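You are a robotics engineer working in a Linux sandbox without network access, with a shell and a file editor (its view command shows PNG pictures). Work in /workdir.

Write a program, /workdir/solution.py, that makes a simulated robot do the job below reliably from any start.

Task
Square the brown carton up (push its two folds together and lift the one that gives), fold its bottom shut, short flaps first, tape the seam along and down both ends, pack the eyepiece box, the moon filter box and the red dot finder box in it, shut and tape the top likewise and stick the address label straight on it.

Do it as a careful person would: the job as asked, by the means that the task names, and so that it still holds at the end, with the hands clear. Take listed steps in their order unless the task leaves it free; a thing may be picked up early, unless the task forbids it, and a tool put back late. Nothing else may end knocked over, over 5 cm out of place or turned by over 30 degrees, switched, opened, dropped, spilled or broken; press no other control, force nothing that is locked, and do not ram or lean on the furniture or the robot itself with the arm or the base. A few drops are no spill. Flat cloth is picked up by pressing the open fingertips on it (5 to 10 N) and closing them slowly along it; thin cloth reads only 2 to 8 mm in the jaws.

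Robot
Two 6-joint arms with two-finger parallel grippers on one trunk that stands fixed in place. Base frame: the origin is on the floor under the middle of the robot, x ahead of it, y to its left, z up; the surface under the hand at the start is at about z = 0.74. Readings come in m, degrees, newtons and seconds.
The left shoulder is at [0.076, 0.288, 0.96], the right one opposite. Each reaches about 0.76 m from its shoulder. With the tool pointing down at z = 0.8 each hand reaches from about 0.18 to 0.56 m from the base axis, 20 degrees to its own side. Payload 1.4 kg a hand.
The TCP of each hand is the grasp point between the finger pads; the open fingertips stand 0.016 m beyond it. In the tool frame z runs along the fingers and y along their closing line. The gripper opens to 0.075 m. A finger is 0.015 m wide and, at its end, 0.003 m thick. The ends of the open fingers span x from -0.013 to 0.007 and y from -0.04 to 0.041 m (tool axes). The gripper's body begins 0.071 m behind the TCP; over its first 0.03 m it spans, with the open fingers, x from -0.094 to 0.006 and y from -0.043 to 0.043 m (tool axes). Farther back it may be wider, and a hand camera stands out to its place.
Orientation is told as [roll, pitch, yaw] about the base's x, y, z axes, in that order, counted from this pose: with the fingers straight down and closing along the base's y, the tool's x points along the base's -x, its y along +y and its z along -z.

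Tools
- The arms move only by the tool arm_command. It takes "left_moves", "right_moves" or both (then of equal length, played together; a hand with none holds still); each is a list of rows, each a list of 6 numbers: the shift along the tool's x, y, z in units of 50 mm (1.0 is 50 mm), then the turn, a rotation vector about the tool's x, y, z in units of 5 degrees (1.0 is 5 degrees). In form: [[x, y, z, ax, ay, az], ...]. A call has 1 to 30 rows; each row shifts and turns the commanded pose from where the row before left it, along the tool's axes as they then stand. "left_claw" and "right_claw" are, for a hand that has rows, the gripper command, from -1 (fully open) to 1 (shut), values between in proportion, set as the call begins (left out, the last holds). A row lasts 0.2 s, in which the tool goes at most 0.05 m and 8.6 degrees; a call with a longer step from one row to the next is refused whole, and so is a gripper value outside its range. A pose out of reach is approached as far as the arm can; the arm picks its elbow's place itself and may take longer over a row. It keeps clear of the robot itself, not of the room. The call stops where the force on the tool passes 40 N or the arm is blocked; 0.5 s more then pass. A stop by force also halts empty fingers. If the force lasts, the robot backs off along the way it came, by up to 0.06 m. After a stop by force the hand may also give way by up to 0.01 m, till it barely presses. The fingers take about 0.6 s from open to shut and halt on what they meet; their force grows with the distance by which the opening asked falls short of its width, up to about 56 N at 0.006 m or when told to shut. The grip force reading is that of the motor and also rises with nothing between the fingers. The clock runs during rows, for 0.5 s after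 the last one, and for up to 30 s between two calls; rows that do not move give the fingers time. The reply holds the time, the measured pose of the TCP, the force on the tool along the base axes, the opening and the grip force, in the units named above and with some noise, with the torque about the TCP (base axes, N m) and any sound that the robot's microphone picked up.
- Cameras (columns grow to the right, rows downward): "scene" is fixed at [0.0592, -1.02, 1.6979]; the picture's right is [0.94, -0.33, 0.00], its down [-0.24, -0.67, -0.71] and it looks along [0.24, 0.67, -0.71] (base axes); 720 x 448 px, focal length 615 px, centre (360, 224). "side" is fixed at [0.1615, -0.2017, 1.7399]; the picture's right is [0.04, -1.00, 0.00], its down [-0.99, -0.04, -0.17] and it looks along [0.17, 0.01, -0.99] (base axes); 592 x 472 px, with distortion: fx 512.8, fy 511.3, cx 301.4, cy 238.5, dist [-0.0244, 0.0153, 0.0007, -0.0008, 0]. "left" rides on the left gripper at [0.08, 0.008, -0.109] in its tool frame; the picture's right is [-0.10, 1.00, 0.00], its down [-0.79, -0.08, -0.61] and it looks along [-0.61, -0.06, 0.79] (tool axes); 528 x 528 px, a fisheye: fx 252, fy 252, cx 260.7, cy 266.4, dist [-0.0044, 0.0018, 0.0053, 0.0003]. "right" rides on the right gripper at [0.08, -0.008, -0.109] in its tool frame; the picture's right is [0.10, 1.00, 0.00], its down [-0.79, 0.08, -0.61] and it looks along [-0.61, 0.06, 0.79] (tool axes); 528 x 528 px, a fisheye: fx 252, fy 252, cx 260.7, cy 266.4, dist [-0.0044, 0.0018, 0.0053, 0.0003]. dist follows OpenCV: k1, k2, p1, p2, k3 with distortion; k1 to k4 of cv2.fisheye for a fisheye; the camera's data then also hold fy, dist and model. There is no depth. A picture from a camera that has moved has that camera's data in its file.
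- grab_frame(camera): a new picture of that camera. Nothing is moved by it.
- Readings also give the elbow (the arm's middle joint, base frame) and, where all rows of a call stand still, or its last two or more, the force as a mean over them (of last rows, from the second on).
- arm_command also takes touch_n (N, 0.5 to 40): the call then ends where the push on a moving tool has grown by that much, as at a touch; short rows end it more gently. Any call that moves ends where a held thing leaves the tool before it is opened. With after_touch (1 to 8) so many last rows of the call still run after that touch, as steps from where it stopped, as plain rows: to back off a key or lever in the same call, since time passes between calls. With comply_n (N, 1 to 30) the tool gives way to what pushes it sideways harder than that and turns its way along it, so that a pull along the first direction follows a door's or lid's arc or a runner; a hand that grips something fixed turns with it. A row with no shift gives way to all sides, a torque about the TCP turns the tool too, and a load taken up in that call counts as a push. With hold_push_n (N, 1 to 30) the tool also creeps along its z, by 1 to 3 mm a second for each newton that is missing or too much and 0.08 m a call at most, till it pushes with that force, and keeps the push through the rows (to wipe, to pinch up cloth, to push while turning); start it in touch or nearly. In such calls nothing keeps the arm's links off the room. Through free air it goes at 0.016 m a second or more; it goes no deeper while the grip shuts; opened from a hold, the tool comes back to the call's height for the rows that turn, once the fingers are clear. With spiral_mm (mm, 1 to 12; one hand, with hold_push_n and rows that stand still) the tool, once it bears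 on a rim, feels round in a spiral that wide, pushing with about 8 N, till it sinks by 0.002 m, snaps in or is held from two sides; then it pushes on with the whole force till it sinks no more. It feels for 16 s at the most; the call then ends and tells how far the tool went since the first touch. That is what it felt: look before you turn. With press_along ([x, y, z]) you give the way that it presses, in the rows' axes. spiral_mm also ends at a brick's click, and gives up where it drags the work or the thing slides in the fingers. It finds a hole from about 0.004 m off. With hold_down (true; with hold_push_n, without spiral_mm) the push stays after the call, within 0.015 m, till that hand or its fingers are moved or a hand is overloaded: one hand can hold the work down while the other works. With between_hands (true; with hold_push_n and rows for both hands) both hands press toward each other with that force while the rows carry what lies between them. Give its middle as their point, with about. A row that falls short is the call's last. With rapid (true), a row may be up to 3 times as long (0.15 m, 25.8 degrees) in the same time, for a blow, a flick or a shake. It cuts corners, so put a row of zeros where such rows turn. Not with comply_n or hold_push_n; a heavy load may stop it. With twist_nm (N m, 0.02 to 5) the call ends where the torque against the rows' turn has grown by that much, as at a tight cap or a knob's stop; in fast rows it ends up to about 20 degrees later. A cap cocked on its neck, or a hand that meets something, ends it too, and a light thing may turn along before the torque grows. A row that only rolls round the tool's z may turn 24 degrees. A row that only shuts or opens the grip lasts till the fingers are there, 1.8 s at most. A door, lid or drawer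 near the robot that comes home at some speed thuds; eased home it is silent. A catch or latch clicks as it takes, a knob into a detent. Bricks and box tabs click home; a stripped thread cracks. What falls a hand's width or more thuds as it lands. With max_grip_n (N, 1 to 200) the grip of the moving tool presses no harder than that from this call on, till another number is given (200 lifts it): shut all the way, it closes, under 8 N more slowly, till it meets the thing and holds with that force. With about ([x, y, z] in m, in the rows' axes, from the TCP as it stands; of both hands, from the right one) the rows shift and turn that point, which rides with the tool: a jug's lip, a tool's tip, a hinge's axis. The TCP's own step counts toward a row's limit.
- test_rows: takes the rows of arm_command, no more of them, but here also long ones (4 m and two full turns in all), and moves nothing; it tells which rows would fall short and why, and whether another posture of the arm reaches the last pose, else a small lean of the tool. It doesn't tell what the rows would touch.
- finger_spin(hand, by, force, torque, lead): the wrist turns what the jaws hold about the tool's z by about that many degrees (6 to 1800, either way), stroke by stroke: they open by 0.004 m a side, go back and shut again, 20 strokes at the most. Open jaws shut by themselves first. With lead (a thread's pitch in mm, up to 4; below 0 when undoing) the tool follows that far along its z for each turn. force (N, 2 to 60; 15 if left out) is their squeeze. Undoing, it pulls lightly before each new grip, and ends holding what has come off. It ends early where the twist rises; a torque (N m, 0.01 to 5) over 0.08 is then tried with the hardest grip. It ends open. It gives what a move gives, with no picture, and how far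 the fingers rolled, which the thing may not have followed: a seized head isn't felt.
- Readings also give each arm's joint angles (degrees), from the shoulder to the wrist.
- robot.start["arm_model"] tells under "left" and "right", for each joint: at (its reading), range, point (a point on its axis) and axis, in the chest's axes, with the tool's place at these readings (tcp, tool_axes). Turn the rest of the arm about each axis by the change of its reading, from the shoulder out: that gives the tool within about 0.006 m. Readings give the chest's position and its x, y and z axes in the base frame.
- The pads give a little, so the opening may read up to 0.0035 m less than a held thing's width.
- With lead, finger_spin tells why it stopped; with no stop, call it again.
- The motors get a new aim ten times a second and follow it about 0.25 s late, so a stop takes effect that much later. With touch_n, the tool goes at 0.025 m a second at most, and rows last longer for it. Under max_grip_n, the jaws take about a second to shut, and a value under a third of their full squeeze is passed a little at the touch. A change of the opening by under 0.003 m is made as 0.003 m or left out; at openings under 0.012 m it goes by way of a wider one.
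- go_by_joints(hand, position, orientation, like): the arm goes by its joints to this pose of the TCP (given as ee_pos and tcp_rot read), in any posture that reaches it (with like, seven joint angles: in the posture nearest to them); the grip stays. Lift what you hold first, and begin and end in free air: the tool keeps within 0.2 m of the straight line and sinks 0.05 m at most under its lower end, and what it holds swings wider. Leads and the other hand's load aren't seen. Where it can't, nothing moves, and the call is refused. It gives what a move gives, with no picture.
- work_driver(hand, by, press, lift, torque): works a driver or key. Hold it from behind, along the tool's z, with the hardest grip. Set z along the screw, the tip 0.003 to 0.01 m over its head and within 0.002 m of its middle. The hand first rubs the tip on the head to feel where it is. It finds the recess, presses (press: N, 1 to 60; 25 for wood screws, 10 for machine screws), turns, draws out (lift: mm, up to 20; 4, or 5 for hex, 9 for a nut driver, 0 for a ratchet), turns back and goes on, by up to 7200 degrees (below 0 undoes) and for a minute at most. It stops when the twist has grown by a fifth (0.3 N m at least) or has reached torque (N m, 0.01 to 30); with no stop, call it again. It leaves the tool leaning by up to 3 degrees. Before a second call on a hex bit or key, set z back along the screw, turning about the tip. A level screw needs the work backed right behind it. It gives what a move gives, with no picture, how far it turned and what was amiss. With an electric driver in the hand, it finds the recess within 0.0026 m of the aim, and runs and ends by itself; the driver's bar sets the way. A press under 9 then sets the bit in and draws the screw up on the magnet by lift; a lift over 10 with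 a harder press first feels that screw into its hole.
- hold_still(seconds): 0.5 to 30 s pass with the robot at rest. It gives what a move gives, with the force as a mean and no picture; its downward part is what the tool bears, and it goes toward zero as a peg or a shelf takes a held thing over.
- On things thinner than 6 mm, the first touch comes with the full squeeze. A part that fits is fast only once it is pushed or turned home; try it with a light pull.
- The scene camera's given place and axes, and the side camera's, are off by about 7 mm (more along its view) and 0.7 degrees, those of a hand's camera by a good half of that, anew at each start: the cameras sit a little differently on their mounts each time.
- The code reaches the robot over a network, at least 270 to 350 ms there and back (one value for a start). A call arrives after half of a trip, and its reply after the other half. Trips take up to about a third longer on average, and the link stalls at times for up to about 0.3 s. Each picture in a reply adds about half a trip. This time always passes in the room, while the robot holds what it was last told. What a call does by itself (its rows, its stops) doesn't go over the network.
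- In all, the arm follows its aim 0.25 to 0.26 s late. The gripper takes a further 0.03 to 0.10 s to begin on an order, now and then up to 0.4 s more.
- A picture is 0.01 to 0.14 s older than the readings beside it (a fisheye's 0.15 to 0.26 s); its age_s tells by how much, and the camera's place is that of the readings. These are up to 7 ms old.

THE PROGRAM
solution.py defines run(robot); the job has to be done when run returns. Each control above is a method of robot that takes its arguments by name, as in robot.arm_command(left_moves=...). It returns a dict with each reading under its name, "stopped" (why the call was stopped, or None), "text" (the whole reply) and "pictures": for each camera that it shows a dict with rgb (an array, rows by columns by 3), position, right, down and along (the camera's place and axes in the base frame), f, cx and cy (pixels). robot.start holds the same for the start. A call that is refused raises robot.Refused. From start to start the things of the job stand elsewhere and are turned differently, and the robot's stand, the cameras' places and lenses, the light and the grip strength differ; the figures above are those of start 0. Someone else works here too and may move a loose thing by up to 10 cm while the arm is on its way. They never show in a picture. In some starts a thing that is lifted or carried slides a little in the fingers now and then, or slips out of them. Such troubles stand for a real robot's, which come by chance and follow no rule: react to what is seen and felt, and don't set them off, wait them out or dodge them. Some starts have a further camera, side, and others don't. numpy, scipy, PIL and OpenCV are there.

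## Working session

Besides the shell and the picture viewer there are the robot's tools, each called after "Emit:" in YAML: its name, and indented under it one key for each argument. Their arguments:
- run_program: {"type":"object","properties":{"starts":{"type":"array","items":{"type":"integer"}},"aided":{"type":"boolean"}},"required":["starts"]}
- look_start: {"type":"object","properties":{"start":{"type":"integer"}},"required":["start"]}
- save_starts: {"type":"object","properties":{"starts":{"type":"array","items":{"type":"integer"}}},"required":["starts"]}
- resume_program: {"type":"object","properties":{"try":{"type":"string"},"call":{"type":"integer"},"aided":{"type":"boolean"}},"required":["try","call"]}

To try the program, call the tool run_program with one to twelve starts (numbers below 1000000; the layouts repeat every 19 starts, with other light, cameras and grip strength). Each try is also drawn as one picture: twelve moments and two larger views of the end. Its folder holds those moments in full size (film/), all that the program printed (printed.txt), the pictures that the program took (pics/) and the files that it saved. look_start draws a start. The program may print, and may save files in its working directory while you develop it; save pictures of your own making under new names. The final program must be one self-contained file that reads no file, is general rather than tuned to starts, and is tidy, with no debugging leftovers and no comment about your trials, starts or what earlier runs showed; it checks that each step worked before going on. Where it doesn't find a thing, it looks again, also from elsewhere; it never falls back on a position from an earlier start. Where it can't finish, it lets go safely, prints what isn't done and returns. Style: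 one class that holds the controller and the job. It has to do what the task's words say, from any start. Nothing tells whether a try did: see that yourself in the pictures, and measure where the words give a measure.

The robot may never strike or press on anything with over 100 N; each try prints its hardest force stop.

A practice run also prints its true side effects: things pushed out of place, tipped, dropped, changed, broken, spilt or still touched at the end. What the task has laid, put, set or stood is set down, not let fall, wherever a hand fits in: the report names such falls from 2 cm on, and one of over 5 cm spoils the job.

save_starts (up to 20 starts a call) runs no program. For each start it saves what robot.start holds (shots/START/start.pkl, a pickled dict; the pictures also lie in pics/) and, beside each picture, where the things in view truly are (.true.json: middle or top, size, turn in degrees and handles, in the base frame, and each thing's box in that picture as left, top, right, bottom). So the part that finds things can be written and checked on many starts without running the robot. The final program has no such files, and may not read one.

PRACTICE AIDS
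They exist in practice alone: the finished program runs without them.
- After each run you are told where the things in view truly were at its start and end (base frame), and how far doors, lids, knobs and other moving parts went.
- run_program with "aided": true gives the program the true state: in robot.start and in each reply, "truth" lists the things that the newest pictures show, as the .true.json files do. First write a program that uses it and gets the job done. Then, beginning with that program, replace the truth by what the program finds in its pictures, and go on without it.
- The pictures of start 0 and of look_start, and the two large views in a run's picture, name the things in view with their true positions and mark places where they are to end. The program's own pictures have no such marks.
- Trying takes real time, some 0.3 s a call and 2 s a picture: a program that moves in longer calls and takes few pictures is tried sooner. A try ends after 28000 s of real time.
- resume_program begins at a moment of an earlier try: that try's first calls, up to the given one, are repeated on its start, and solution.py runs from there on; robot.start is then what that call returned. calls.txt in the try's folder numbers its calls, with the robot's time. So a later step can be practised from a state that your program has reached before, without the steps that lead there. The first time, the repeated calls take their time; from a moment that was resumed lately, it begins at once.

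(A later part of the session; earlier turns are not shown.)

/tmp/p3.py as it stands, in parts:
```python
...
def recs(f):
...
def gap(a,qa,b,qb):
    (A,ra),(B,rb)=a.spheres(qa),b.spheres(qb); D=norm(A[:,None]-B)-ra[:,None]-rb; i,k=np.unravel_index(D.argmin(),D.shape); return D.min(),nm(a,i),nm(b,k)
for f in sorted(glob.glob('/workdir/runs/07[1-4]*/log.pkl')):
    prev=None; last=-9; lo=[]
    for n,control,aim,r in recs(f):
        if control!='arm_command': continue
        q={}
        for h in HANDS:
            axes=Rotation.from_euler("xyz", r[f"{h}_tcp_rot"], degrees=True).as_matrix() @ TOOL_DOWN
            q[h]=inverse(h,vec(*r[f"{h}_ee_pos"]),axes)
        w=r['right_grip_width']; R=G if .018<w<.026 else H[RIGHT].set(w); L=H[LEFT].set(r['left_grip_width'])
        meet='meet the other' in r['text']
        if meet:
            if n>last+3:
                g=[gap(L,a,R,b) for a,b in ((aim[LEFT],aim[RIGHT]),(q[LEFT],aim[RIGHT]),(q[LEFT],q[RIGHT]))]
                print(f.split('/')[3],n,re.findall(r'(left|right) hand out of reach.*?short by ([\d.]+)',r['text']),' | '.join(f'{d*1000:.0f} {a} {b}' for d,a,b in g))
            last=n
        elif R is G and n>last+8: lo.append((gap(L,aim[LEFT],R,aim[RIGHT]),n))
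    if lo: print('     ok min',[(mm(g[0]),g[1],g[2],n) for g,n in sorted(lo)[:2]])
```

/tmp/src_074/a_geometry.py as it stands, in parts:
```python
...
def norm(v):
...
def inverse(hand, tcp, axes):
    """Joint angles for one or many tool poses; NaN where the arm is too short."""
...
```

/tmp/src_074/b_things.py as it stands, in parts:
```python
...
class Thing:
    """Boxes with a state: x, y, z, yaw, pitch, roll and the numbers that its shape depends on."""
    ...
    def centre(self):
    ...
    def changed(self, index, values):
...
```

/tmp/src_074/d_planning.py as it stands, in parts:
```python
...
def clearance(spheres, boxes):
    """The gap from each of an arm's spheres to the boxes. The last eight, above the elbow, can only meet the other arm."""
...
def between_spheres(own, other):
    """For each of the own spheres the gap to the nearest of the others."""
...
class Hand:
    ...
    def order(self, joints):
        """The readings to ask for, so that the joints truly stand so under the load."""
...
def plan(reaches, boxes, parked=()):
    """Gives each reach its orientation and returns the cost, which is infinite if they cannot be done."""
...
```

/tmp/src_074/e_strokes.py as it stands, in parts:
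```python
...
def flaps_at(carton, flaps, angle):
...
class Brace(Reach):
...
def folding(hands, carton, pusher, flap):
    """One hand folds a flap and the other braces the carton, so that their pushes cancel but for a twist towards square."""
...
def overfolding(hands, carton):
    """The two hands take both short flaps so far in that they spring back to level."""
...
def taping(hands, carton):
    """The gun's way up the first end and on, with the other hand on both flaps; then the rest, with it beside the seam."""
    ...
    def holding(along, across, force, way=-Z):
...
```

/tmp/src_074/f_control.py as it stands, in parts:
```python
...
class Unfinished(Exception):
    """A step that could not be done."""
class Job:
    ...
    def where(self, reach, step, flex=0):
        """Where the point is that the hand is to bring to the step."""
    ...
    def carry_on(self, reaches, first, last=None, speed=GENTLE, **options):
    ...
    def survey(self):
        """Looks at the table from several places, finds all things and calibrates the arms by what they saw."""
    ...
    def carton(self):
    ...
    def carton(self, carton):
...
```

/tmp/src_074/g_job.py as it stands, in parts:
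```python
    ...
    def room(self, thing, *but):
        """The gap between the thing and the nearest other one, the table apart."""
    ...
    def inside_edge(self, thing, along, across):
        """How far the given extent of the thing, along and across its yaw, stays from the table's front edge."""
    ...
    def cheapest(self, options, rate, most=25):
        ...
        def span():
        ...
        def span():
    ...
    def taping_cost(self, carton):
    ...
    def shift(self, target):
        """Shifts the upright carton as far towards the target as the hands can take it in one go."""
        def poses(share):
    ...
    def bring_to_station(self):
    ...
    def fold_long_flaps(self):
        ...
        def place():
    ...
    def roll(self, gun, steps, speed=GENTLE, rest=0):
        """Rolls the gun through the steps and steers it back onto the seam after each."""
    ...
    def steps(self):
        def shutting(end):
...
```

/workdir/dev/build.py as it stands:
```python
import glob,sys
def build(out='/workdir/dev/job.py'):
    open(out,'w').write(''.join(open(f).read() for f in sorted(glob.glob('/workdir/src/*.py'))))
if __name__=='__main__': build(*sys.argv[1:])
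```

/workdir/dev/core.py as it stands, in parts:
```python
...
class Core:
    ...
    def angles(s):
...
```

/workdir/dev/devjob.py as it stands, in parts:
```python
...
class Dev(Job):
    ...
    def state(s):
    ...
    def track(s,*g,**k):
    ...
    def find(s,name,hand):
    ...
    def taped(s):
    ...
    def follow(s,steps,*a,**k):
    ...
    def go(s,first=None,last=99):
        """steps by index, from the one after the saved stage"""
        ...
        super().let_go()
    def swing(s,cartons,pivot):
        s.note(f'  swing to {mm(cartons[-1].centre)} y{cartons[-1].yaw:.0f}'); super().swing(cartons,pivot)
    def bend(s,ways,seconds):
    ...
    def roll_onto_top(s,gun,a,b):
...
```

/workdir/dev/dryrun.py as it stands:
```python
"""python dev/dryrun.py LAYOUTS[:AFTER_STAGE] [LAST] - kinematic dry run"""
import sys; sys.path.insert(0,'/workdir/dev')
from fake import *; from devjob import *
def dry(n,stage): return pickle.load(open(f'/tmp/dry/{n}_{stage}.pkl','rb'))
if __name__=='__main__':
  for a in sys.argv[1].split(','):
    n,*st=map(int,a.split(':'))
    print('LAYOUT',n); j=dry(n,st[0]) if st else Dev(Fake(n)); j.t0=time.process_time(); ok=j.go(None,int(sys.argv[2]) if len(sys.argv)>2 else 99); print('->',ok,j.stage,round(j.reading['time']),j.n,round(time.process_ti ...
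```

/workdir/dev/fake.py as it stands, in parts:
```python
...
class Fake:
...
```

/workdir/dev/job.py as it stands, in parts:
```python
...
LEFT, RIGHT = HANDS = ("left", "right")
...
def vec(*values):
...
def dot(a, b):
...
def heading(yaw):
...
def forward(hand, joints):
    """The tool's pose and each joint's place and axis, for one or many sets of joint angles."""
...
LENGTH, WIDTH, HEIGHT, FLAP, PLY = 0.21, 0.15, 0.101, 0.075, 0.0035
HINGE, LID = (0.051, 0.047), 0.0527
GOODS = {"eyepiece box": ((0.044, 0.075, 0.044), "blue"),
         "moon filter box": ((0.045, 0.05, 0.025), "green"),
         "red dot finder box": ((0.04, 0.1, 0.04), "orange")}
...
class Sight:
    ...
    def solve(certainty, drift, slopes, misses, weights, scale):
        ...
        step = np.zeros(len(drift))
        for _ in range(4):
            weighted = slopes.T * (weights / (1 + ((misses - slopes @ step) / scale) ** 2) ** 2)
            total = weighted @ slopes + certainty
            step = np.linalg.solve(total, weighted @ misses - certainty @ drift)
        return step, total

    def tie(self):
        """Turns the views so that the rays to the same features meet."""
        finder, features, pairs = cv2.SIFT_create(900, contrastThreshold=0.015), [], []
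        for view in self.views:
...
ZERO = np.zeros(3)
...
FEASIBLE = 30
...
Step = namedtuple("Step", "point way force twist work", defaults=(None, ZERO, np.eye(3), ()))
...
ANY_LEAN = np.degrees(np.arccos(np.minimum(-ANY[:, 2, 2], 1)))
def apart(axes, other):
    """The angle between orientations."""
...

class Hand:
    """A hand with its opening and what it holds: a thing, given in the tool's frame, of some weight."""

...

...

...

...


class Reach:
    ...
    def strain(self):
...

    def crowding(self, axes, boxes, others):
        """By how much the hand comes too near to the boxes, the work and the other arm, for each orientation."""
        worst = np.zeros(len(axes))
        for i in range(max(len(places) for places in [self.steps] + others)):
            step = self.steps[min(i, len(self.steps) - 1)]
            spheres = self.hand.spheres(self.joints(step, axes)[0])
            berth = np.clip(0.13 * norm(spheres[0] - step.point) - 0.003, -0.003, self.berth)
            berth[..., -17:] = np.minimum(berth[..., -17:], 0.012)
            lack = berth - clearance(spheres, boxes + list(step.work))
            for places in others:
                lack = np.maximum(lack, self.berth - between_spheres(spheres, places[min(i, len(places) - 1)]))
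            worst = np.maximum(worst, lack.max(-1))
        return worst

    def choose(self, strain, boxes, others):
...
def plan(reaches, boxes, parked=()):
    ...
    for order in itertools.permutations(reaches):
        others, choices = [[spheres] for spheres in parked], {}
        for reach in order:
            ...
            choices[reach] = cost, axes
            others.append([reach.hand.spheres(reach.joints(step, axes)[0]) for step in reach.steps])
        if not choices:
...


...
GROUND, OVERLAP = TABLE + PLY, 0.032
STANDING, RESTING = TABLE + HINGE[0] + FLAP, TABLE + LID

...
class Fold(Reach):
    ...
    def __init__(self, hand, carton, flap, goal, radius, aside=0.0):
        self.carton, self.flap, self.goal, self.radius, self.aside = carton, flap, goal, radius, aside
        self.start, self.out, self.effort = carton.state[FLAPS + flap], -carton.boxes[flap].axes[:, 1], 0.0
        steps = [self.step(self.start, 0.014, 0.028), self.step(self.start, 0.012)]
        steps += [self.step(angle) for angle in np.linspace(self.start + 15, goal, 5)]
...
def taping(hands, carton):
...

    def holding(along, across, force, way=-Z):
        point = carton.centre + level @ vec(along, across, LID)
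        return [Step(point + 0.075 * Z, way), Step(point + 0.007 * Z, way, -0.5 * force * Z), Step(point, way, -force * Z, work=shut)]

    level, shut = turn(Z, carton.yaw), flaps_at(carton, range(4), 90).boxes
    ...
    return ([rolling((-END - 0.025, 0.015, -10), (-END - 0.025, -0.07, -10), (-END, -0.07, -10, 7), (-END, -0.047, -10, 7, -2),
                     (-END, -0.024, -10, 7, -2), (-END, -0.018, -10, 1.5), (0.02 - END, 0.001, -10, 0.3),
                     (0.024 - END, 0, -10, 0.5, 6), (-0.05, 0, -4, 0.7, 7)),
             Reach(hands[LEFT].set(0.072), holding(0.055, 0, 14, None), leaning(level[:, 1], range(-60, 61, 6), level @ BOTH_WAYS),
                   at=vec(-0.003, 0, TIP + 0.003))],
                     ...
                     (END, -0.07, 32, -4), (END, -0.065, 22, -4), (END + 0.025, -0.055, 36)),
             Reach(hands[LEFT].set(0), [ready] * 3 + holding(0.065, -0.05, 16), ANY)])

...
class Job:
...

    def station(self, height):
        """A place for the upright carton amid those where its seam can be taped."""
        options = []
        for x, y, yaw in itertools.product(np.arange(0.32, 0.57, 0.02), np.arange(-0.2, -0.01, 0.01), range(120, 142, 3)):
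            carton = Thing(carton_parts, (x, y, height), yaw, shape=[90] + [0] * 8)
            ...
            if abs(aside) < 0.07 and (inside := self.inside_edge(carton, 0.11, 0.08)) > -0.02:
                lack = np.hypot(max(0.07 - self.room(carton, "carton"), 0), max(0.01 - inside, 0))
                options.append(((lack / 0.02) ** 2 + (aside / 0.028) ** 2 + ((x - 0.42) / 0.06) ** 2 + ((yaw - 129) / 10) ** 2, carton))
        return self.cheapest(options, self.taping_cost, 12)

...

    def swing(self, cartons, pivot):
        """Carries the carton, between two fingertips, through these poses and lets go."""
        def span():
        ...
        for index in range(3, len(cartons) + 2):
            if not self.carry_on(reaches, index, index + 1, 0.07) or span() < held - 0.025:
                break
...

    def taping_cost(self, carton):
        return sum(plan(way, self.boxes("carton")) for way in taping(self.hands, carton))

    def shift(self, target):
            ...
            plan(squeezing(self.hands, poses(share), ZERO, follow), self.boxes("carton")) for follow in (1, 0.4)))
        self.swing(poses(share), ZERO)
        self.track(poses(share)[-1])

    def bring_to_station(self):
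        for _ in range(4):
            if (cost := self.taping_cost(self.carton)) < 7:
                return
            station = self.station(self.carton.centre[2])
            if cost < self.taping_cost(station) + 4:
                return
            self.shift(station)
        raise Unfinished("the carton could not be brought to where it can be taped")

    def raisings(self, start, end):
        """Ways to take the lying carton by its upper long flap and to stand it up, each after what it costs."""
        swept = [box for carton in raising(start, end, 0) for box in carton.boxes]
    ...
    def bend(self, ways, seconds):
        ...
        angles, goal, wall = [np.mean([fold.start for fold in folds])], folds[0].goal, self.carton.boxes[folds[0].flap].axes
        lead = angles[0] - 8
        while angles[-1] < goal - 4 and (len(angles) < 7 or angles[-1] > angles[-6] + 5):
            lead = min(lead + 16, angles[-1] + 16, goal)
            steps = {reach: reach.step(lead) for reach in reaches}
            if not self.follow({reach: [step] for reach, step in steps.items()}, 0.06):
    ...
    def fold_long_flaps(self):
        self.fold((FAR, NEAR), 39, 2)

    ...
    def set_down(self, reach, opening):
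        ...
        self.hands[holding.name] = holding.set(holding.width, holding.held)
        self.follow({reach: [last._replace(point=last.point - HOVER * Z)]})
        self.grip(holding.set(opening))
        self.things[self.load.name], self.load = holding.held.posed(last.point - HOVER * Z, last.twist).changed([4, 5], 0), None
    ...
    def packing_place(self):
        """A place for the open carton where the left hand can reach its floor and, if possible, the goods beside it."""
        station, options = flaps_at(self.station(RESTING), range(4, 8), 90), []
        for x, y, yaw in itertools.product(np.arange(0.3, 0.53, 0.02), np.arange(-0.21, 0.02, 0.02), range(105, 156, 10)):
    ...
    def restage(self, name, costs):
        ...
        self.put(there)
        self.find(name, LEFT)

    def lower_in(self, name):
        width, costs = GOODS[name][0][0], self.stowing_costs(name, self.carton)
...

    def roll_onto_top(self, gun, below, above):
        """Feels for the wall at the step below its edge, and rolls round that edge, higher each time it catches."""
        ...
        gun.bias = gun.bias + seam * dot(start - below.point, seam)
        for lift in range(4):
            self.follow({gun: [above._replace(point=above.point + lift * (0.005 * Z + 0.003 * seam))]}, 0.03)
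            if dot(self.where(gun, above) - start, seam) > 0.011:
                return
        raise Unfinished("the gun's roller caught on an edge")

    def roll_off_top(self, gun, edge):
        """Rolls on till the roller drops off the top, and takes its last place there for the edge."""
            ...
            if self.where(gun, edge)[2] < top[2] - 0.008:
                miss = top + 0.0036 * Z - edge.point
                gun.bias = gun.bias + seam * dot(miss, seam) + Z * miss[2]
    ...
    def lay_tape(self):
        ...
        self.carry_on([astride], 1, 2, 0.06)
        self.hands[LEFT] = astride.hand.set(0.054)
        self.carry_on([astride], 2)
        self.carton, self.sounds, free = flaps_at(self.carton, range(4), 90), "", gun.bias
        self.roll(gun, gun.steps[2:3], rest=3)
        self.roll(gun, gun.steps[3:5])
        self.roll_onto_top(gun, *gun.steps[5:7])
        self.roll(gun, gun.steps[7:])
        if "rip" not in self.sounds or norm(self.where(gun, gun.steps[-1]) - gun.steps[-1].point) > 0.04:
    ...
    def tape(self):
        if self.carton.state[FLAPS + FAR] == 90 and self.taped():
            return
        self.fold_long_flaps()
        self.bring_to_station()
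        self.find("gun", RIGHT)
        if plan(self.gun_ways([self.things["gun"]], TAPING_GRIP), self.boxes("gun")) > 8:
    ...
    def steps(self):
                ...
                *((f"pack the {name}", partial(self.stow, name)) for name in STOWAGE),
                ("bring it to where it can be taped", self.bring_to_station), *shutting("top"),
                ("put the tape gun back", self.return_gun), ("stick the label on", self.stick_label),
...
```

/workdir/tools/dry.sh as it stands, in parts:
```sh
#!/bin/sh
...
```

```bash
cd /workdir; python - <<'E'
s=open('/tmp/p3.py').read()
s=s[:s.index("for f in sorted")]+'''
for f in sorted(glob.glob('/workdir/runs/07[1-4]*/log.pkl')):
    prev=None; last=-9; lo=[]
    for n,control,aim,r in recs(f):
        if control!='arm_command': continue
        q={}
        for h in HANDS:
            axes=Rotation.from_euler("xyz", r[f"{h}_tcp_rot"], degrees=True).as_matrix() @ TOOL_DOWN
            q[h]=inverse(h,vec(*r[f"{h}_ee_pos"]),axes)
        w=r['right_grip_width']; R=G if .018<w<.026 else H[RIGHT].set(w); L=H[LEFT].set(r['left_grip_width'])
        moved=[h for h in HANDS if prev is None or np.abs(prev[h]-aim[h]).max()>1e-9]; prev=aim
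        meet='meet the other' in r['text']
        if len(moved)==1:
            use={h:aim[h] if h in moved else q[h] for h in HANDS}
            g=gap(L,use[LEFT],R,use[RIGHT]); g0=gap(L,use[LEFT],H[RIGHT].set(w),use[RIGHT]); g2=gap(L,aim[LEFT],R,aim[RIGHT])
            if meet and n>last+3: print(f.split('/')[3],n,moved,'MEET',mm(g[0]),g[1:],'no gun',mm(g0[0]),g0[1:],'cmd',mm(g2[0]),g2[1:])
            elif n>last+8: lo.append((g,n,moved[0][0]))
        if meet: last=n
    if lo: print('     ok min',[(mm(g[0]),g[1],g[2],n,m) for g,n,m in sorted(lo)[:2]])
'''
open('/tmp/p3.py','w').write(s)
E
python /tmp/p3.py
```

```text
     ok min [('58', 'body', 'body', 115, 'r'), ('59', 'fing', 'base', 50, 'l')]
     ok min [('-3', 'body', 'gun142,-39,-26', 197, 'r'), ('-0', 'fing', 'gun130,-50,-26', 196, 'r')]
     ok min [('69', 'fing', 'base', 49, 'l'), ('75', 'cam', 'fing', 59, 'l')]
     ok min [('-5', 'body', 'gun142,-39,-26', 199, 'r'), ('-4', 'fing', 'fing', 674, 'r')]
     ok min [('-6', 'fing', 'gun142,-61,-26', 267, 'r'), ('-2', 'fing', 'gun130,-50,-26', 209, 'r')]
     ok min [('-0', 'body', 'gun10,-35,-24', 236, 'r'), ('5', 'body', 'gun142,-39,-26', 237, 'r')]
     ok min [('3', 'fing', 'gun142,-39,-26', 209, 'r'), ('9', 'fing', 'gun88,10,-24', 203, 'l')]
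     ok min [('53', 'body', 'fing', 208, 'r'), ('54', 'body', 'body', 116, 'r')]
072_start17 386 ['left'] MEET -23 ('elb', 'head') no gun -23 ('elb', 'head') cmd -27 ('elb', 'head')
     ok min [('-8', 'elb', 'head', 385, 'l'), ('-8', 'elb', 'head', 382, 'l')]
     ok min [('-4', 'fing', 'gun142,-39,-26', 339, 'r'), ('-2', 'fing', 'gun71,10,-27', 334, 'l')]
072_start7 374 ['left'] MEET -13 ('elb', 'head') no gun -13 ('elb', 'head') cmd -19 ('elb', 'head')
     ok min [('-11', 'elb', 'head', 373, 'l'), ('-2', 'body', 'gun88,10,-24', 594, 'r')]
     ok min [('16', 'fing', 'body', 154, 'l'), ('58', 'body', 'body', 169, 'r')]
     ok min [('-9', 'cam', 'gun36,-42,-24', 508, 'r'), ('0', 'fing', 'fing', 564, 'r')]
074_start1 420 ['right'] MEET -4 ('fing', 'gun142,-39,-26') no gun 20 ('elb', 'body') cmd -3 ('elb', 'body')
074_start1 493 ['right'] MEET -4 ('fing', 'gun130,-50,-26') no gun 31 ('elb', 'body') cmd 7 ('elb', 'body')
     ok min [('5', 'fing', 'gun71,10,-27', 415, 'l'), ('7', 'fing', 'gun142,-39,-26', 417, 'r')]
     ok min [('-1', 'body', 'gun81,36,-24', 217, 'r'), ('1', 'body', 'gun36,-42,-24', 216, 'r')]
     ok min [('-4', 'fing', 'fing', 552, 'r'), ('-0', 'body', 'gun62,55,-24', 497, 'r')]
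074_start7 291 ['right'] MEET -3 ('body', 'gun81,-16,-24') no gun 5 ('elb', 'fing') cmd -24 ('elb', 'gun-152,-27,0')
074_start7 366 ['right'] MEET -7 ('fing', 'gun88,10,-24') no gun 8 ('elb', 'fing') cmd -20 ('elb', 'fing')
     ok min [('0', 'fing', 'gun130,-50,-26', 440, 'r'), ('2', 'body', 'gun64,-11,-27', 441, 'r')]
     ok min [('-9', 'fing', 'cam', 612, 'r'), ('-8', 'body', 'gun8,-11,-26', 551, 'r')]
```

```bash
cd /workdir; cat tools/ed.py; cat > /tmp/e1.py <<'E'
import sys; sys.path.insert(0,'/workdir/tools')
from ed import *
sub('d','''    def crowding(self, axes, boxes, others):
        """By how much the hand comes too near to the boxes, the work and the other arm, for each orientation."""
        worst = np.zeros(len(axes))
        for i in range(max(len(places) for places in [self.steps] + others)):
            step = self.steps[min(i, len(self.steps) - 1)]
            spheres = self.hand.spheres(self.joints(step, axes)[0])
            berth = np.clip(0.13 * norm(spheres[0] - step.point) - 0.003, -0.003, self.berth)
            berth[..., -17:] = np.minimum(berth[..., -17:], 0.012)
            lack = berth - clearance(spheres, boxes + list(step.work))
            for places in others:
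                lack = np.maximum(lack, self.berth - between_spheres(spheres, places[min(i, len(places) - 1)]))
            worst = np.maximum(worst, lack.max(-1))
        return worst
''','''    def postures(self, step, axes):
        """The arm's spheres at the step as it truly stands and as it is commanded."""
        joints, pushing = self.joints(step, axes)
        return self.hand.spheres(joints), self.hand.spheres(self.hand.order(pushing))

    def crowding(self, axes, boxes, others):
        """By how much the hand comes too near to the boxes, the work and the other arm, for each orientation."""
        lacks = [np.zeros((len(axes), 1))]
        for i in range(max(len(places) for places in [self.steps] + others)):
            step = self.steps[min(i, len(self.steps) - 1)]
            spheres, commanded = self.postures(step, axes)
            berth = np.clip(0.13 * norm(spheres[0] - step.point) - 0.003, -0.003, self.berth)
            berth[..., -17:] = np.minimum(berth[..., -17:], 0.012)
            lacks.append(berth - clearance(spheres, boxes + list(step.work)))
            for other, other_commanded in (places[min(i, len(places) - 1)] for places in others):
                lacks += [self.berth - between_spheres(spheres, other), 0.012 - between_spheres(forearm(commanded), other_commanded),
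                          0.012 - between_spheres(commanded, forearm(other_commanded))]
        return np.hstack(lacks).max(1)
''')
sub('d','''others, choices = [[spheres] for spheres in parked], {}''','''others, choices = [[(spheres, spheres)] for spheres in parked], {}''')
sub('d','''[reach.hand.spheres(reach.joints(step, axes)[0]) for step in reach.steps]''','''[reach.postures(step, axes) for step in reach.steps]''')
sub('d','''class Hand:''','''def forearm(spheres):
    """The spheres of the forearm and the elbow, which the robot keeps clear of its other arm even in commanded poses."""
    return spheres[0][..., -17:-8, :], spheres[1][-17:-8]


class Hand:''')
sub('e','''        self.start, self.out, self.effort = carton.state[FLAPS + flap], -carton.boxes[flap].axes[:, 1], 0.0
''','''        self.start, self.out = carton.state[FLAPS + flap], -carton.boxes[flap].axes[:, 1]
        self.effort = 0.0 if flap in ENDS else 3.0  # The steps are planned for a stiff crease.
''')
sub('g','''        lead = angles[0] - 8
''','''        lead = angles[0] - 8
        for fold in folds:
            fold.effort = 0.0
''')
sub('g','''        options = []
        for x, y, yaw in itertools.product(np.arange(0.32, 0.57, 0.02), np.arange(-0.2, -0.01, 0.01), range(120, 142, 3)):''','''        options = []
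        for x, y, yaw in itertools.product(np.arange(0.32, 0.57, 0.02), np.arange(-0.21, -0.01, 0.015), range(121, 142, 4)):''')
sub('g','''"""A place for the upright carton amid those where its seam can be taped."""''','''"""A place for the upright carton amid those where it can be shut and taped."""''')
sub('g','''max(0.07 - self.room(carton, "carton"), 0), max(0.01 - inside, 0))''','''max(0.06 - self.room(carton, "carton"), 0), max(0.01 - inside, 0))''')
sub('g','''return self.cheapest(options, self.taping_cost, 12)''','''return self.cheapest(options, self.shutting_cost, 20)''')
sub('g','''    def taping_cost(self, carton):
        return sum(plan(way, self.boxes("carton")) for way in taping(self.hands, carton))
''','''    def shutting_cost(self, carton):
        """What it costs to fold the far flap, unless that is done, and to tape the seam."""
        boxes = self.boxes("carton")
        cost = sum(plan(way, boxes) for way in taping(self.hands, carton))
        if cost < np.inf and carton.state[FLAPS + FAR] < FOLDED:
            cost += min(plan(folding(self.hands, flaps_at(carton, ENDS, 90), name, FAR), boxes) for name in HANDS)
        return cost
''')
sub('g','''    def swing(self, cartons, pivot):
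        """Carries the carton, between two fingertips, through these poses and lets go."""''','''    def swing(self, cartons, pivot, gain=0.0):
        """Carries the carton, between two fingertips, through these poses and lets go."""''')
sub('g','''index, index + 1, 0.07) or span()''','''index, index + 1, 0.07, gain=gain) or span()''')
sub('g','''        self.swing(poses(share), ZERO)
        self.track(poses(share)[-1])
''','''        cartons = poses(share)
        across = cartons[-1].axes[:, 1]
        self.swing(cartons + cartons[-1:], ZERO, 0.7 * np.outer(across, across))
        self.track(cartons[-1])
''')
sub('g','''        for _ in range(4):
            if (cost := self.taping_cost(self.carton)) < 7:
                return
            station = self.station(self.carton.centre[2])
            if cost < self.taping_cost(station) + 4:
                return
            self.shift(station)
        raise Unfinished("the carton could not be brought to where it can be taped")
''','''        for worse in (4, 4, 7, 12, FEASIBLE):
            if (cost := self.shutting_cost(self.carton)) < 8:
                return
            station = self.carton.changed(slice(4), self.station(self.carton.centre[2]).state[:4])
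            if cost < self.shutting_cost(station) + worse:
                return
            self.shift(station)
        raise Unfinished("the carton could not be brought to where it can be shut and taped")
''')
sub('g','''        self.fold((FAR, NEAR), 39, 2)''','''        self.bring_to_station()
        self.fold((FAR, NEAR), FOLDED, 2)''')
sub('e','''STANDING, RESTING =''','''FOLDED = 39  # A long flap that rests at this angle can be pressed shut from above.
STANDING, RESTING =''')
sub('g','''    def roll_onto_top(self, gun, below, above):''','''    def roll_onto_top(self, gun, below, above, on):''')
sub('g','''        for lift in range(4):
            self.follow({gun: [above._replace(point=above.point + lift * (0.005 * Z + 0.003 * seam))]}, 0.03)
            if dot(self.where(gun, above) - start, seam) > 0.011:
                return
''','''        for lift in range(4):
            self.follow({gun: [above._replace(point=above.point + lift * (0.005 * Z + 0.004 * seam))]}, 0.03)
            if dot(self.where(gun, above) - start, seam) > 0.011:
                self.roll(gun, [on._replace(point=on.point + lift * 0.004 * seam)])
                if dot(self.where(gun, on) - start, seam) > 0.014:
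                    return
''')
sub('g','''        self.roll_onto_top(gun, *gun.steps[5:7])
        self.roll(gun, gun.steps[7:])''','''        self.roll_onto_top(gun, *gun.steps[5:8])
        self.roll(gun, gun.steps[8:])''')
sub('e','''(0.02 - END, 0.001, -10, 0.3),
                     (0.024 - END, 0, -10, 0.5, 6),''','''(0.022 - END, 0.001, -10, 0.5),
                     (0.027 - END, 0, -10, 1, 6),''')
sub('g','''        self.hands[LEFT] = astride.hand.set(0.054)
        self.carry_on([astride], 2)
''','''        self.hands[LEFT] = astride.hand.set(0.046)
        if not self.carry_on([astride], 2):
            raise Unfinished("the flaps could not be pressed shut")
''')
sub('g','''        if self.carton.state[FLAPS + FAR] == 90 and self.taped():''','''        if self.carton.state[FLAPS + FAR] > 75 and self.taped():''')
sub('g','''        self.fold_long_flaps()
        self.bring_to_station()
        self.find("gun", RIGHT)''','''        self.fold((FAR, NEAR), FOLDED, 2)
        self.bring_to_station()
        self.find("gun", RIGHT)''')
sub('g','''last.point - HOVER * Z)]})
        self.grip''','''last.point - (HOVER + 0.006) * Z)]})
        self.grip''')
sub('g','''        self.find(name, LEFT)
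        if (abs(place()) > vec(LENGTH, WIDTH, HEIGHT) / 2).any():
''','''        def inside():
            return (abs(place()) < vec(LENGTH, WIDTH, HEIGHT) / 2).all()

        try:
            self.find(name, LEFT)
        except Unfinished:
            if not inside():  # A box that was set down inside and shows nowhere else lies in the shade of the walls.
                raise
        if not inside():
''')
sub('g','''                ("bring it to where it can be taped", self.bring_to_station), *shutting("top"),''','''                ("bring it to where it can be shut", self.bring_to_station), *shutting("top"),''')
sub('g','''top + 0.0036 * Z - edge.point''','''top + PLY * Z - edge.point''')
E
python /tmp/e1.py; sed -i 's/def swing(s,cartons,pivot):/def swing(s,cartons,pivot,*a):/; s/super().swing(cartons,pivot)/super().swing(cartons,pivot,*a)/' dev/devjob.py; python dev/build.py; time tools/dry.sh 1,7,0 6,2,10 14 700
```

```text
"""helpers for editing src: swap(file, 'def name', new_text) replaces one def/class block"""
import re
def swap(f,head,new):
    p=path(f); L=open(p).read().split('\n')
    idx=[i for i,l in enumerate(L) if l.strip().startswith(head+'(') or l.strip().startswith(head+':')]; assert len(idx)==1,(head,idx)
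    i=idx[0]; ind=len(L[i])-len(L[i].lstrip()); j=i+1
    while j<len(L) and (not L[j].strip() or len(L[j])-len(L[j].lstrip())>ind): j+=1
    while not L[j-1].strip(): j-=1
    while L[i-1].strip().startswith('@'): i-=1
    if not new.strip():
        while j<len(L) and not L[j].strip(): j+=1
    L[i:j]=new.strip('\n').split('\n') if new.strip() else []
    open(p,'w').write('\n'.join(L))
def sub(f,a,b,n=1):
    p=path(f); s=open(p).read(); assert s.count(a)>=1 and (n!=1 or s.count(a)==1),(a,s.count(a)); open(p,'w').write(s.replace(a,b))
def add(f,new): open(path(f),'a').write(new)
def path(f):
    import glob
    return '/workdir/'+f if '/' in f else glob.glob('/workdir/src/'+f+'*')[0]

 1 push_f l17.7 r6.9 bend l0.7 r6.5 CRASH 5: TypeError('Dev.roll_onto_top() takes 4 positional arguments but 5 were given') at lay_tape:2100 < tape:2140 < do:2252 < go:161 -> False 4 289 177 86 
 7 push_f l5.3 r6.6 bend r6.7 l0.0 bend l8.4 r9.0 CRASH 5: TypeError('Dev.roll_onto_top() takes 4 positional arguments but 5 were given') at lay_tape:2100 < tape:2140 < do:2252 < go:161 -> False 4 292 176 89 
 0 push_f l5.5 r2.8 CRASH 5: TypeError('Dev.roll_onto_top() takes 4 positional arguments but 5 were given') at lay_tape:2100 < tape:2140 < do:2252 < go:161 -> False 4 282 179 56 
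 6 push_f l5.5 r3.4 CRASH 5: TypeError('Dev.roll_onto_top() takes 4 positional arguments but 5 were given') at lay_tape:2100 < tape:2140 < do:2252 < go:161 -> False 4 287 182 69 
 2 stand_ l4.2 r0.5 CRASH 5: TypeError('Dev.roll_onto_top() takes 4 positional arguments but 5 were given') at lay_tape:2100 < tape:2140 < do:2252 < go:161 -> False 4 283 179 47 
 10 push_f l6.4 r3.4 bend r4.7 l0.1 CRASH 5: TypeError('Dev.roll_onto_top() takes 4 positional arguments but 5 were given') at lay_tape:2100 < tape:2140 < do:2252 < go:161 -> False 4 290 180 60 
real	3m52.260s
user	6m43.171s
sys	0m4.806s
```

```bash
cd /workdir; sed -n 175,230p dev/devjob.py
```

```text
        def spy(f,p):
            a=ang(f,p)
            if not s.fake: s.note(f'[{s.n}]   est {a:.0f} eff {f.effort:.1f} bias {mm(f.bias@f.carton.boxes[f.flap].axes)}',False)
            return a
        Fold.angle=spy
        try: super().bend(ways,seconds)
        finally: Fold.angle=ang
    def roll_onto_top(s,gun,a,b):
        try: super().roll_onto_top(gun,a,b)
        except Unfinished:
            if not s.fake: raise
    def roll_off_top(s,gun,e):
        if s.fake: return s.roll(gun,[e])
        try: super().roll_off_top(gun,e)
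        finally: s.note(f'  edge {s.n} bias {mm(gun.bias@s.carton.axes)}',False)
    def true_roller(s):
        T=s.T; g=lambda k:vec(*T[k]['centre'])
        c=(g('brown carton')+g('back wall'))/2; x=unit((g('left wall')-g('right wall'))*(X+Y)); x*=np.sign(x[1]); A=np.column_stack([x,np.cross(Z,x),Z]); c[2]=s.carton.centre[2]
        G=s.held(RIGHT).axes; gc=g('red tape gun'); w=vec(*T['red tape gun']['handles'][0])-gc
        G=Rotation.align_vectors([unit(w)],[unit(G@vec(-.093,-.018,0))])[0].as_matrix()@G
        return (gc+G@ROLLER-c)@A
    def line_up(s,*guns):
        if s.fake: return s.face(s.where(guns[0],guns[0].steps[0])+.04*Z,{LEFT: heading(s.carton.yaw) + 0.8 * Z}, 0.2)
        s.save(); c,g,sc,r=super().line_up(*guns); b=(r-s.carton.centre)@s.carton.axes
        o=f'  lineup {s.n} sc{mm(sc,100)} seen {mm((g.centre-c.centre)@c.axes-b)} turn {mm(g.state[3:6],1)}'
        if 'red tape gun' in s.T: o+=f' true {mm(s.true_roller()-b)}'
        s.note(o)
    def fix(s,i,v): s.carton=s.carton.changed(i,v)
```

```bash
cd /workdir; sed -i 's/def roll_onto_top(s,gun,a,b):/def roll_onto_top(s,gun,*a):/; s/try: super().roll_onto_top(gun,a,b)/try: super().roll_onto_top(gun,*a)/' dev/devjob.py; cat > /tmp/prof.py <<'E'
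import sys; sys.path.insert(0,'/workdir/dev')
from dryrun import *
import cProfile,pstats
j=dry(1,4); pr=cProfile.Profile(); pr.enable(); j.go(None,14); pr.disable()
pstats.Stats(pr).sort_stats('tottime').print_stats(14)
pstats.Stats(pr).sort_stats('cumtime').print_stats('job.py',22)
E
(python /tmp/prof.py > /tmp/o3 2>&1 &) ; timeout 560 python dev/dryrun.py 7:4,10:4 14 2>&1 | grep -v "^==" | cut -c1-100; cut -c1-130 /tmp/o3
```

```text
LAYOUT 7
  182 lay_ta l7.3/t63a116c153
  swing to 550,-80,818 y-70
  206 swing l0.8/t54a124c75 r9.5/t72a-99c-150
  273 take l7.3/t0a-180c90
  swing to 500,-60,793 y137
  356 bend r5.7/t54a-112c-165 l0.0/t18a90c74
  372 bend l0.1/t36a113c103 r6.3/t45a-90c-111
  456 lay_ta l4.8/t63a105c135
-> True 14 775 480 229
LAYOUT 10
  186 lay_ta l4.9/t63a105c171
  swing to 490,-160,818 y-80
  278 take l4.3/t13a-90c90
  swing to 480,-75,793 y133
  461 lay_ta l6.2/t63a105c157
-> True 14 777 486 185
== 208 5 t=351 cpu=4 wall=251
  swing to 490,-200,818 y-70
== 229 6 t=381 cpu=121 wall=369
== 247 7 t=412 cpu=203 wall=451
  251 take l11.1/t17a-90c90
  261 lower_ l7.9/t17a91c-90
== 275 8 t=457 cpu=204 wall=452
  279 take l15.8/t17a-90c90
  287 lower_ l9.9/t17a-92c90
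== 301 9 t=495 cpu=205 wall=453
  305 take l6.9/t17a-90c90
  313 lower_ l5.1/t17a-92c90
== 327 10 t=531 cpu=205 wall=454
  swing to 460,-90,793 y129
  327 swing l2.6/t54a135c91 r6.1/t63a-100c174
== 343 11 t=555 cpu=291 wall=540
== 394 12 t=628 cpu=294 wall=543
== 426 13 t=671 cpu=298 wall=548
  460 lay_ta l8.3/t63a105c171
== 486 14 t=781 cpu=302 wall=552
         210240516 function calls (210218313 primitive calls) in 304.473 seconds

   Ordered by: internal time
   List reduced from 593 to 14 due to restriction <14>

   ncalls  tottime  percall  cumtime  percall filename:lineno(function)
   103783   60.249    0.001   93.314    0.001 /workdir/dev/job.py:743(between_spheres)
    72633   49.455    0.001   58.733    0.001 /workdir/dev/job.py:72(distance)
  5312639   46.533    0.000   46.533    0.000 {method 'reduce' of 'numpy.ufunc' objects}
   248093   12.688    0.000   58.879    0.000 /workdir/dev/job.py:108(forward)
   122989   10.169    0.000   65.473    0.001 /workdir/dev/job.py:183(arm_spheres)
    76290    4.995    0.000   18.091    0.000 /workdir/dev/job.py:132(inverse)
   744279    4.562    0.000    4.562    0.000 /workdir/dev/job.py:115(pitched)
35861786/35861782    2.805    0.000    2.805    0.000 {built-in method builtins.len}


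         210240516 function calls (210218313 primitive calls) in 304.473 seconds

   Ordered by: cumulative time
   List reduced from 593 to 233 due to restriction <'job.py'>
   List reduced from 233 to 22 due to restriction <22>

   ncalls  tottime  percall  cumtime  percall filename:lineno(function)
        1    0.000    0.000  304.715  304.715 /workdir/dev/devjob.py:156(go)
       10    0.001    0.000  304.683   30.468 /workdir/dev/job.py:2244(do)
     1498    0.047    0.000  281.668    0.188 /workdir/dev/job.py:855(plan)
    67/43    0.008    0.000  280.755    6.529 /workdir/dev/job.py:1593(rated)
       30    0.000    0.000  244.621    8.154 /workdir/dev/job.py:1603(cheapest)
     3406    0.332    0.000  239.360    0.070 /workdir/dev/job.py:845(choose)
     5245    2.804    0.001  238.751    0.046 /workdir/dev/job.py:831(crowding)
      211    0.002    0.000  236.178    1.119 /workdir/dev/job.py:1716(shutting_cost)
        3    0.016    0.005  232.926   77.642 /workdir/dev/job.py:1627(station)
      633    0.010    0.000  221.565    0.350 /workdir/dev/job.py:1719(<genexpr>)
        2    0.005    0.002  160.996   80.498 /workdir/dev/job.py:1931(packing_place)
        1    0.001    0.001  117.598  117.598 /workdir/dev/job.py:1774(lay_down)
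    60813    0.179    0.000  103.457    0.002 /workdir/dev/job.py:826(postures)
   103783   60.249    0.001   93.314    0.001 /workdir/dev/job.py:743(between_spheres)
        4    0.000    0.000   89.987   22.497 /workdir/dev/job.py:1736(bring_to_station)
        1    0.002    0.002   82.522   82.522 /workdir/dev/job.py:1752(stand_up)
   122989    0.380    0.000   65.853    0.001 /workdir/dev/job.py:769(spheres)
   122989   10.169    0.000   65.473    0.001 /workdir/dev/job.py:183(arm_spheres)
   248093   12.688    0.000   58.879    0.000 /workdir/dev/job.py:108(forward)
    72633   49.455    0.001   58.733    0.001 /workdir/dev/job.py:72(distance)
    47412    0.381    0.000   57.851    0.001 /workdir/dev/job.py:735(clearance)
    73544    1.588    0.000   44.531    0.001 /workdir/dev/job.py:807(joints)
```

```bash
cd /workdir; cat > /tmp/e2.py <<'E'
import sys; sys.path.insert(0,'/workdir/tools')
from ed import *
swap('g','def station','''
    def stations(self, height):
        """Places for the upright carton where it can be shut and taped, each after how likely that is to be hard."""
        for x, y, yaw in itertools.product(np.arange(0.32, 0.57, 0.02), np.arange(-0.21, -0.01, 0.015), range(121, 142, 4)):
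            carton = Thing(carton_parts, (x, y, height), yaw, shape=[90] + [0] * 8)
            aside = y + 0.115 - 0.008 * (yaw - 130) + 0.25 * (x - 0.4) - 0.7 * (STANDING - height)
            if abs(aside) < 0.07 and (inside := self.inside_edge(carton, 0.11, 0.08)) > -0.02:
                lack = np.hypot(max(0.06 - self.room(carton, "carton"), 0), max(0.01 - inside, 0))
                yield (lack / 0.02) ** 2 + (aside / 0.028) ** 2 + ((x - 0.42) / 0.06) ** 2 + ((yaw - 129) / 10) ** 2, carton

    def station(self, height):
        return self.cheapest(self.stations(height), self.shutting_cost, 15)
''')
sub('g','''flaps_at(self.station(RESTING), range(4, 8), 90), []''','''flaps_at(self.cheapest(self.stations(RESTING), lambda _: 0), range(4, 8), 90), []''')
swap('g','def bring_to_station','''
    def bring_to_station(self):
        station = None
        for worse in (4, 4, 7, 12, FEASIBLE):
            if (cost := self.shutting_cost(self.carton)) < 8:
                return
            station = station or self.carton.changed(slice(4), self.station(self.carton.centre[2]).state[:4])
            if cost < self.shutting_cost(station) + worse:
                return
            self.shift(station)
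        raise Unfinished("the carton could not be brought to where it can be shut and taped")
''')
E
python /tmp/e2.py; python dev/build.py; cat > /tmp/p4.py <<'E'
import sys; sys.path.insert(0,'/workdir/dev')
from dryrun import *
for n in map(int,sys.argv[1].split(',')):
    j=Dev(Fake(n)); j.survey(); t=time.process_time(); o=f'{n} edge {mm(j.things["table"].centre[0])}'
    for h in (STANDING,RESTING):
        if h==RESTING: [j.things.pop(g) for g in GOODS]
        c=j.station(h); B=j.boxes('carton'); T=taping(j.hands,c); [plan(w,B) for w in T]
        f=[min(plan(folding(j.hands,cc,nm,fl),B) for nm in HANDS) for cc,fl in ((c,LEFT_END),(flaps_at(c,[LEFT_END],50),RIGHT_END),(flaps_at(c,ENDS,90),FAR))]
        o+=f' | {mm(c.centre[:2])} y{c.yaw:.0f} room {mm(j.room(c,"carton"))} in {mm(j.inside_edge(c,.11,.08))} tape {mm([r.cost for w in T for r in w],1)} fold {mm(f,1)} over {plan(overfolding(j.hands,flaps_at(c,ENDS,55)),B):.0f}'
    print(o,round(time.process_time()-t),flush=True)
E
python /tmp/p4.py 0,1,2,3,4,5,6,8,9,12 > /tmp/o1 & python /tmp/p4.py 7,10,11,13,14,15,16,17,18 > /tmp/o2; wait; cat /tmp/o1 /tmp/o2
```

```text
0 edge 223 | 440,-165 y129 room 43 in 86 tape 0,0,1,5 fold 0,4,1 over 5 | 420,-135 y125 room 31 in 68 tape 0,0,2,2 fold 0,1,0 over 0 56
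1 edge 315 | 440,-180 y129 room 25 in -7 tape 0,1,2,2 fold 0,4,1 over 6 | 460,-165 y125 room 10 in 16 tape 0,0,3,25 fold 0,1,1 over 0 127
2 edge 205 | 400,-90 y133 room 63 in 61 tape 0,0,0,1 fold 0,2,0 over 3 | 400,-75 y129 room 50 in 64 tape 0,0,0,0 fold 1,1,0 over 2 22
3 edge 224 | 400,-90 y133 room 55 in 42 tape 0,0,0,1 fold 0,2,0 over 3 | 420,-90 y129 room 56 in 65 tape 0,0,0,0 fold 1,1,0 over 1 34
4 edge 263 | 400,-90 y133 room 99 in 3 tape 0,0,0,1 fold 0,2,0 over 3 | 420,-75 y129 room 101 in 26 tape 0,0,0,0 fold 1,1,0 over 0 37
5 edge 270 | 400,-120 y129 room 62 in -1 tape 0,0,0,2 fold 0,3,0 over 1 | 420,-120 y125 room 56 in 21 tape 0,0,1,1 fold 1,1,0 over 0 60
6 edge 210 | 380,-165 y125 room 46 in 42 tape 0,0,1,2 fold 0,3,0 over 2 | 400,-150 y121 room 30 in 65 tape 0,0,3,2 fold 0,0,1 over 0 61
8 edge 256 | 400,-90 y133 room 99 in 10 tape 0,0,0,1 fold 0,2,0 over 3 | 420,-75 y129 room 87 in 32 tape 0,0,0,0 fold 1,1,0 over 0 40
9 edge 255 | 400,-120 y129 room 65 in 14 tape 0,0,0,2 fold 0,3,0 over 1 | 400,-105 y125 room 47 in 16 tape 0,0,1,0 fold 1,1,0 over 1 66
12 edge 265 | 420,-105 y133 room 92 in 21 tape 0,0,0,2 fold 0,2,0 over 2 | 420,-75 y129 room 59 in 24 tape 0,0,0,0 fold 1,1,0 over 0 42
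7 edge 372 | 500,-60 y141 room 61 in -8 tape 0,0,0,7 fold 0,10,0 over 18 | 500,-60 y137 room 56 in -7 tape 0,0,0,5 fold 0,5,0 over 4 108
10 edge 273 | 400,-165 y125 room 46 in -2 tape 0,0,0,4 fold 0,3,0 over 1 | 480,-75 y133 room 39 in 74 tape 0,0,0,6 fold 0,2,1 over 3 69
11 edge 315 | 460,-120 y133 room 110 in 11 tape 0,0,0,6 fold 0,2,1 over 8 | 440,-75 y129 room 71 in -6 tape 0,0,0,0 fold 1,1,0 over 0 49
13 edge 267 | 420,-105 y133 room 104 in 19 tape 0,0,0,2 fold 0,2,0 over 2 | 420,-75 y129 room 82 in 21 tape 0,0,0,0 fold 1,1,0 over 0 37
14 edge 155 | 360,-120 y129 room 55 in 74 tape 0,0,0,0 fold 0,2,0 over 2 | 360,-75 y129 room 47 in 74 tape 0,0,1,0 fold 0,1,0 over 0 16
15 edge 170 | 400,-165 y125 room 28 in 102 tape 0,0,0,4 fold 0,3,0 over 1 | 380,-135 y121 room 42 in 85 tape 0,0,2,0 fold 0,0,0 over 2 47
16 edge 263 | 400,-90 y133 room 99 in 4 tape 0,0,0,1 fold 0,2,0 over 3 | 420,-75 y129 room 101 in 26 tape 0,0,0,0 fold 1,1,0 over 0 38
17 edge 223 | 400,-135 y129 room 67 in 46 tape 0,0,0,2 fold 0,3,0 over 2 | 400,-105 y125 room 43 in 48 tape 0,0,1,0 fold 1,1,0 over 1 65
18 edge 205 | 400,-90 y133 room 63 in 61 tape 0,0,0,1 fold 0,2,0 over 3 | 400,-75 y129 room 63 in 64 tape 0,0,0,0 fold 1,1,0 over 2 24
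```

```bash
cd /workdir; cat > /tmp/p5.py <<'E'
import sys; sys.path.insert(0,'/workdir/dev')
from dryrun import *
import job
def show(n,x,y,yaw,h):
    j=Dev(Fake(n)); j.survey(); c=Thing(carton_parts,(x,y,h),yaw,shape=[90]+[0]*8); B=j.boxes('carton',*(GOODS if h==RESTING else ()))
    o=f'{n} {x} {y} {yaw}: '
    for F,fw in ((16,0),(13,2.5),(11,3.5)):
        g,b=taping(j.hands,c)[1]
        b.steps=[s._replace(force=s.force*F/16+fw*heading(yaw)*norm(s.force)/16) for s in b.steps]
        st=b.strain(); plan([g,b],B)
        if b.axes is None: o+=f' | F{F} none strain {st.min():.1f}'; continue
        i=apart(b.offered,b.axes).argmin(); q,p=b.joints(b.steps[-1]); lag=norm(forward(LEFT,q).tcp-forward(LEFT,p).tcp)
        o+=f' | F{F} cost {b.cost:.1f} strain {st[i]:.1f} (min {st.min():.1f}) lag {lag*1000:.0f} t{ANY_LEAN[i]:.0f}'
    print(o)
show(1,.46,-.165,125,RESTING); show(1,.46,-.09,129,RESTING); show(1,.44,-.18,129,STANDING); show(1,.484,-.197,122,STANDING); show(7,.485,-.139,126,STANDING); show(7,.48,-.11,133,STANDING); show(11,.46,-.12,133,STANDING); show(0,.44,-.165,129,STANDING); show(2,.4,-.09,133,STANDING)
E
python /tmp/p5.py
```

```text
1 0.46 -0.165 125:  | F16 cost 24.9 strain 3.8 (min 0.1) lag 128 t63 | F13 cost 16.8 strain 2.0 (min 0.0) lag 116 t72 | F11 cost 10.0 strain 0.4 (min 0.0) lag 99 t63
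1 0.46 -0.09 129:  | F16 cost 7.6 strain 1.0 (min 0.0) lag 107 t63 | F13 cost 4.9 strain 0.1 (min 0.0) lag 92 t63 | F11 cost 1.5 strain 0.0 (min 0.0) lag 84 t63
1 0.44 -0.18 129:  | F16 cost 2.4 strain 0.1 (min 0.1) lag 93 t81 | F13 cost 1.4 strain 1.3 (min 0.0) lag 110 t72 | F11 cost 0.3 strain 0.3 (min 0.0) lag 97 t72
1 0.484 -0.197 122:  | F16 cost 22.0 strain 5.5 (min 0.9) lag 137 t81 | F13 cost 13.1 strain 2.1 (min 0.0) lag 117 t81 | F11 cost 9.4 strain 0.6 (min 0.0) lag 102 t81
7 0.485 -0.139 126:  | F16 none strain 0.3 | F13 none strain 0.0 | F11 none strain 0.0
7 0.48 -0.11 133:  | F16 cost 16.5 strain 4.5 (min 0.0) lag 132 t72 | F13 cost 7.5 strain 1.6 (min 0.0) lag 113 t63 | F11 cost 4.7 strain 0.6 (min 0.0) lag 102 t63
11 0.46 -0.12 133:  | F16 cost 6.3 strain 3.1 (min 0.0) lag 123 t63 | F13 cost 3.4 strain 1.5 (min 0.0) lag 112 t72 | F11 cost 0.6 strain 0.5 (min 0.0) lag 100 t72
0 0.44 -0.165 129:  | F16 cost 4.9 strain 4.0 (min 0.0) lag 129 t63 | F13 cost 2.0 strain 2.0 (min 0.0) lag 116 t63 | F11 cost 0.4 strain 0.4 (min 0.0) lag 99 t72
2 0.4 -0.09 133:  | F16 cost 0.5 strain 0.5 (min 0.0) lag 101 t54 | F13 cost 0.1 strain 0.1 (min 0.0) lag 93 t63 | F11 cost 0.0 strain 0.0 (min 0.0) lag 84 t72
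```

```bash
cd /workdir; cat > /tmp/e3.py <<'E'
import sys; sys.path.insert(0,'/workdir/tools')
from ed import *
swap('g','def shutting_cost','''
    def shutting_cost(self, carton):
        """What it costs to tape the seam and, where they still stand, to fold the flaps that are hard to get at."""
        boxes = self.boxes("carton")
        cost = sum(plan(way, boxes) for way in taping(self.hands, carton))
        if cost < np.inf and carton.state[FLAPS + FAR] < FOLDED:
            cost += min(plan(folding(self.hands, flaps_at(carton, ENDS, 90), name, FAR), boxes) for name in HANDS)
        if cost < np.inf and carton.state[FLAPS + RIGHT_END] < FOLDED:
            cost += plan(overfolding(self.hands, flaps_at(carton, ENDS, 55)), boxes)
        return cost
''')
sub('e','''    def holding(along, across, force, way=-Z):
        point = carton.centre + level @ vec(along, across, LID)
        return [Step(point + 0.075 * Z, way), Step(point + 0.007 * Z, way, -0.5 * force * Z), Step(point, way, -force * Z, work=shut)]
''','''    def holding(along, across, press, push=0, way=-Z):
        point = carton.centre + level @ vec(along, across, LID)
        return [Step(point + 0.075 * Z, way), Step(point + 0.007 * Z, way, -0.5 * press * Z), Step(point, way, level @ vec(push, 0, -press), work=shut)]
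''')
sub('e','holding(0.055, 0, 14, None)','holding(0.055, 0, 14, way=None)')
sub('e','holding(0.065, -0.05, 16)','holding(0.065, -0.05, 12.5, 2.5)')
E
python /tmp/e3.py; python dev/build.py; python /tmp/p4.py 1,0,6,2 > /tmp/o1 & python /tmp/p4.py 7,10,11,15 > /tmp/o2; wait; cat /tmp/o1 /tmp/o2
```

```text
1 edge 315 | 440,-195 y125 room 38 in -4 tape 0,1,1,2 fold 0,4,3 over 4 | 460,-165 y125 room 10 in 16 tape 0,0,3,15 fold 0,1,1 over 0 228
0 edge 223 | 420,-180 y125 room 44 in 68 tape 0,0,1,1 fold 0,3,2 over 3 | 420,-135 y125 room 31 in 68 tape 0,0,2,0 fold 0,1,0 over 0 92
6 edge 210 | 400,-165 y125 room 44 in 62 tape 0,0,0,1 fold 0,3,0 over 1 | 400,-150 y121 room 30 in 65 tape 0,0,3,0 fold 0,0,1 over 0 87
2 edge 205 | 380,-120 y129 room 81 in 44 tape 0,0,0,0 fold 0,2,0 over 0 | 400,-90 y125 room 63 in 66 tape 0,0,0,0 fold 1,1,0 over 0 32
7 edge 372 | 500,-135 y133 room 125 in -5 tape 0,1,0,4 fold 1,8,3 over 14 | 500,-60 y137 room 56 in -7 tape 0,0,0,2 fold 0,5,0 over 4 209
10 edge 273 | 420,-165 y125 room 48 in 18 tape 0,0,0,3 fold 0,3,1 over 3 | 420,-165 y121 room 46 in 22 tape 0,0,3,4 fold 0,0,1 over 0 81
11 edge 315 | 460,-75 y137 room 73 in 10 tape 0,0,0,2 fold 0,5,0 over 5 | 440,-75 y129 room 71 in -6 tape 0,0,0,0 fold 1,1,0 over 0 79
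15 edge 170 | 400,-165 y125 room 28 in 102 tape 0,0,0,1 fold 0,3,0 over 1 | 400,-120 y125 room 32 in 102 tape 0,0,2,0 fold 0,1,0 over 0 81
```

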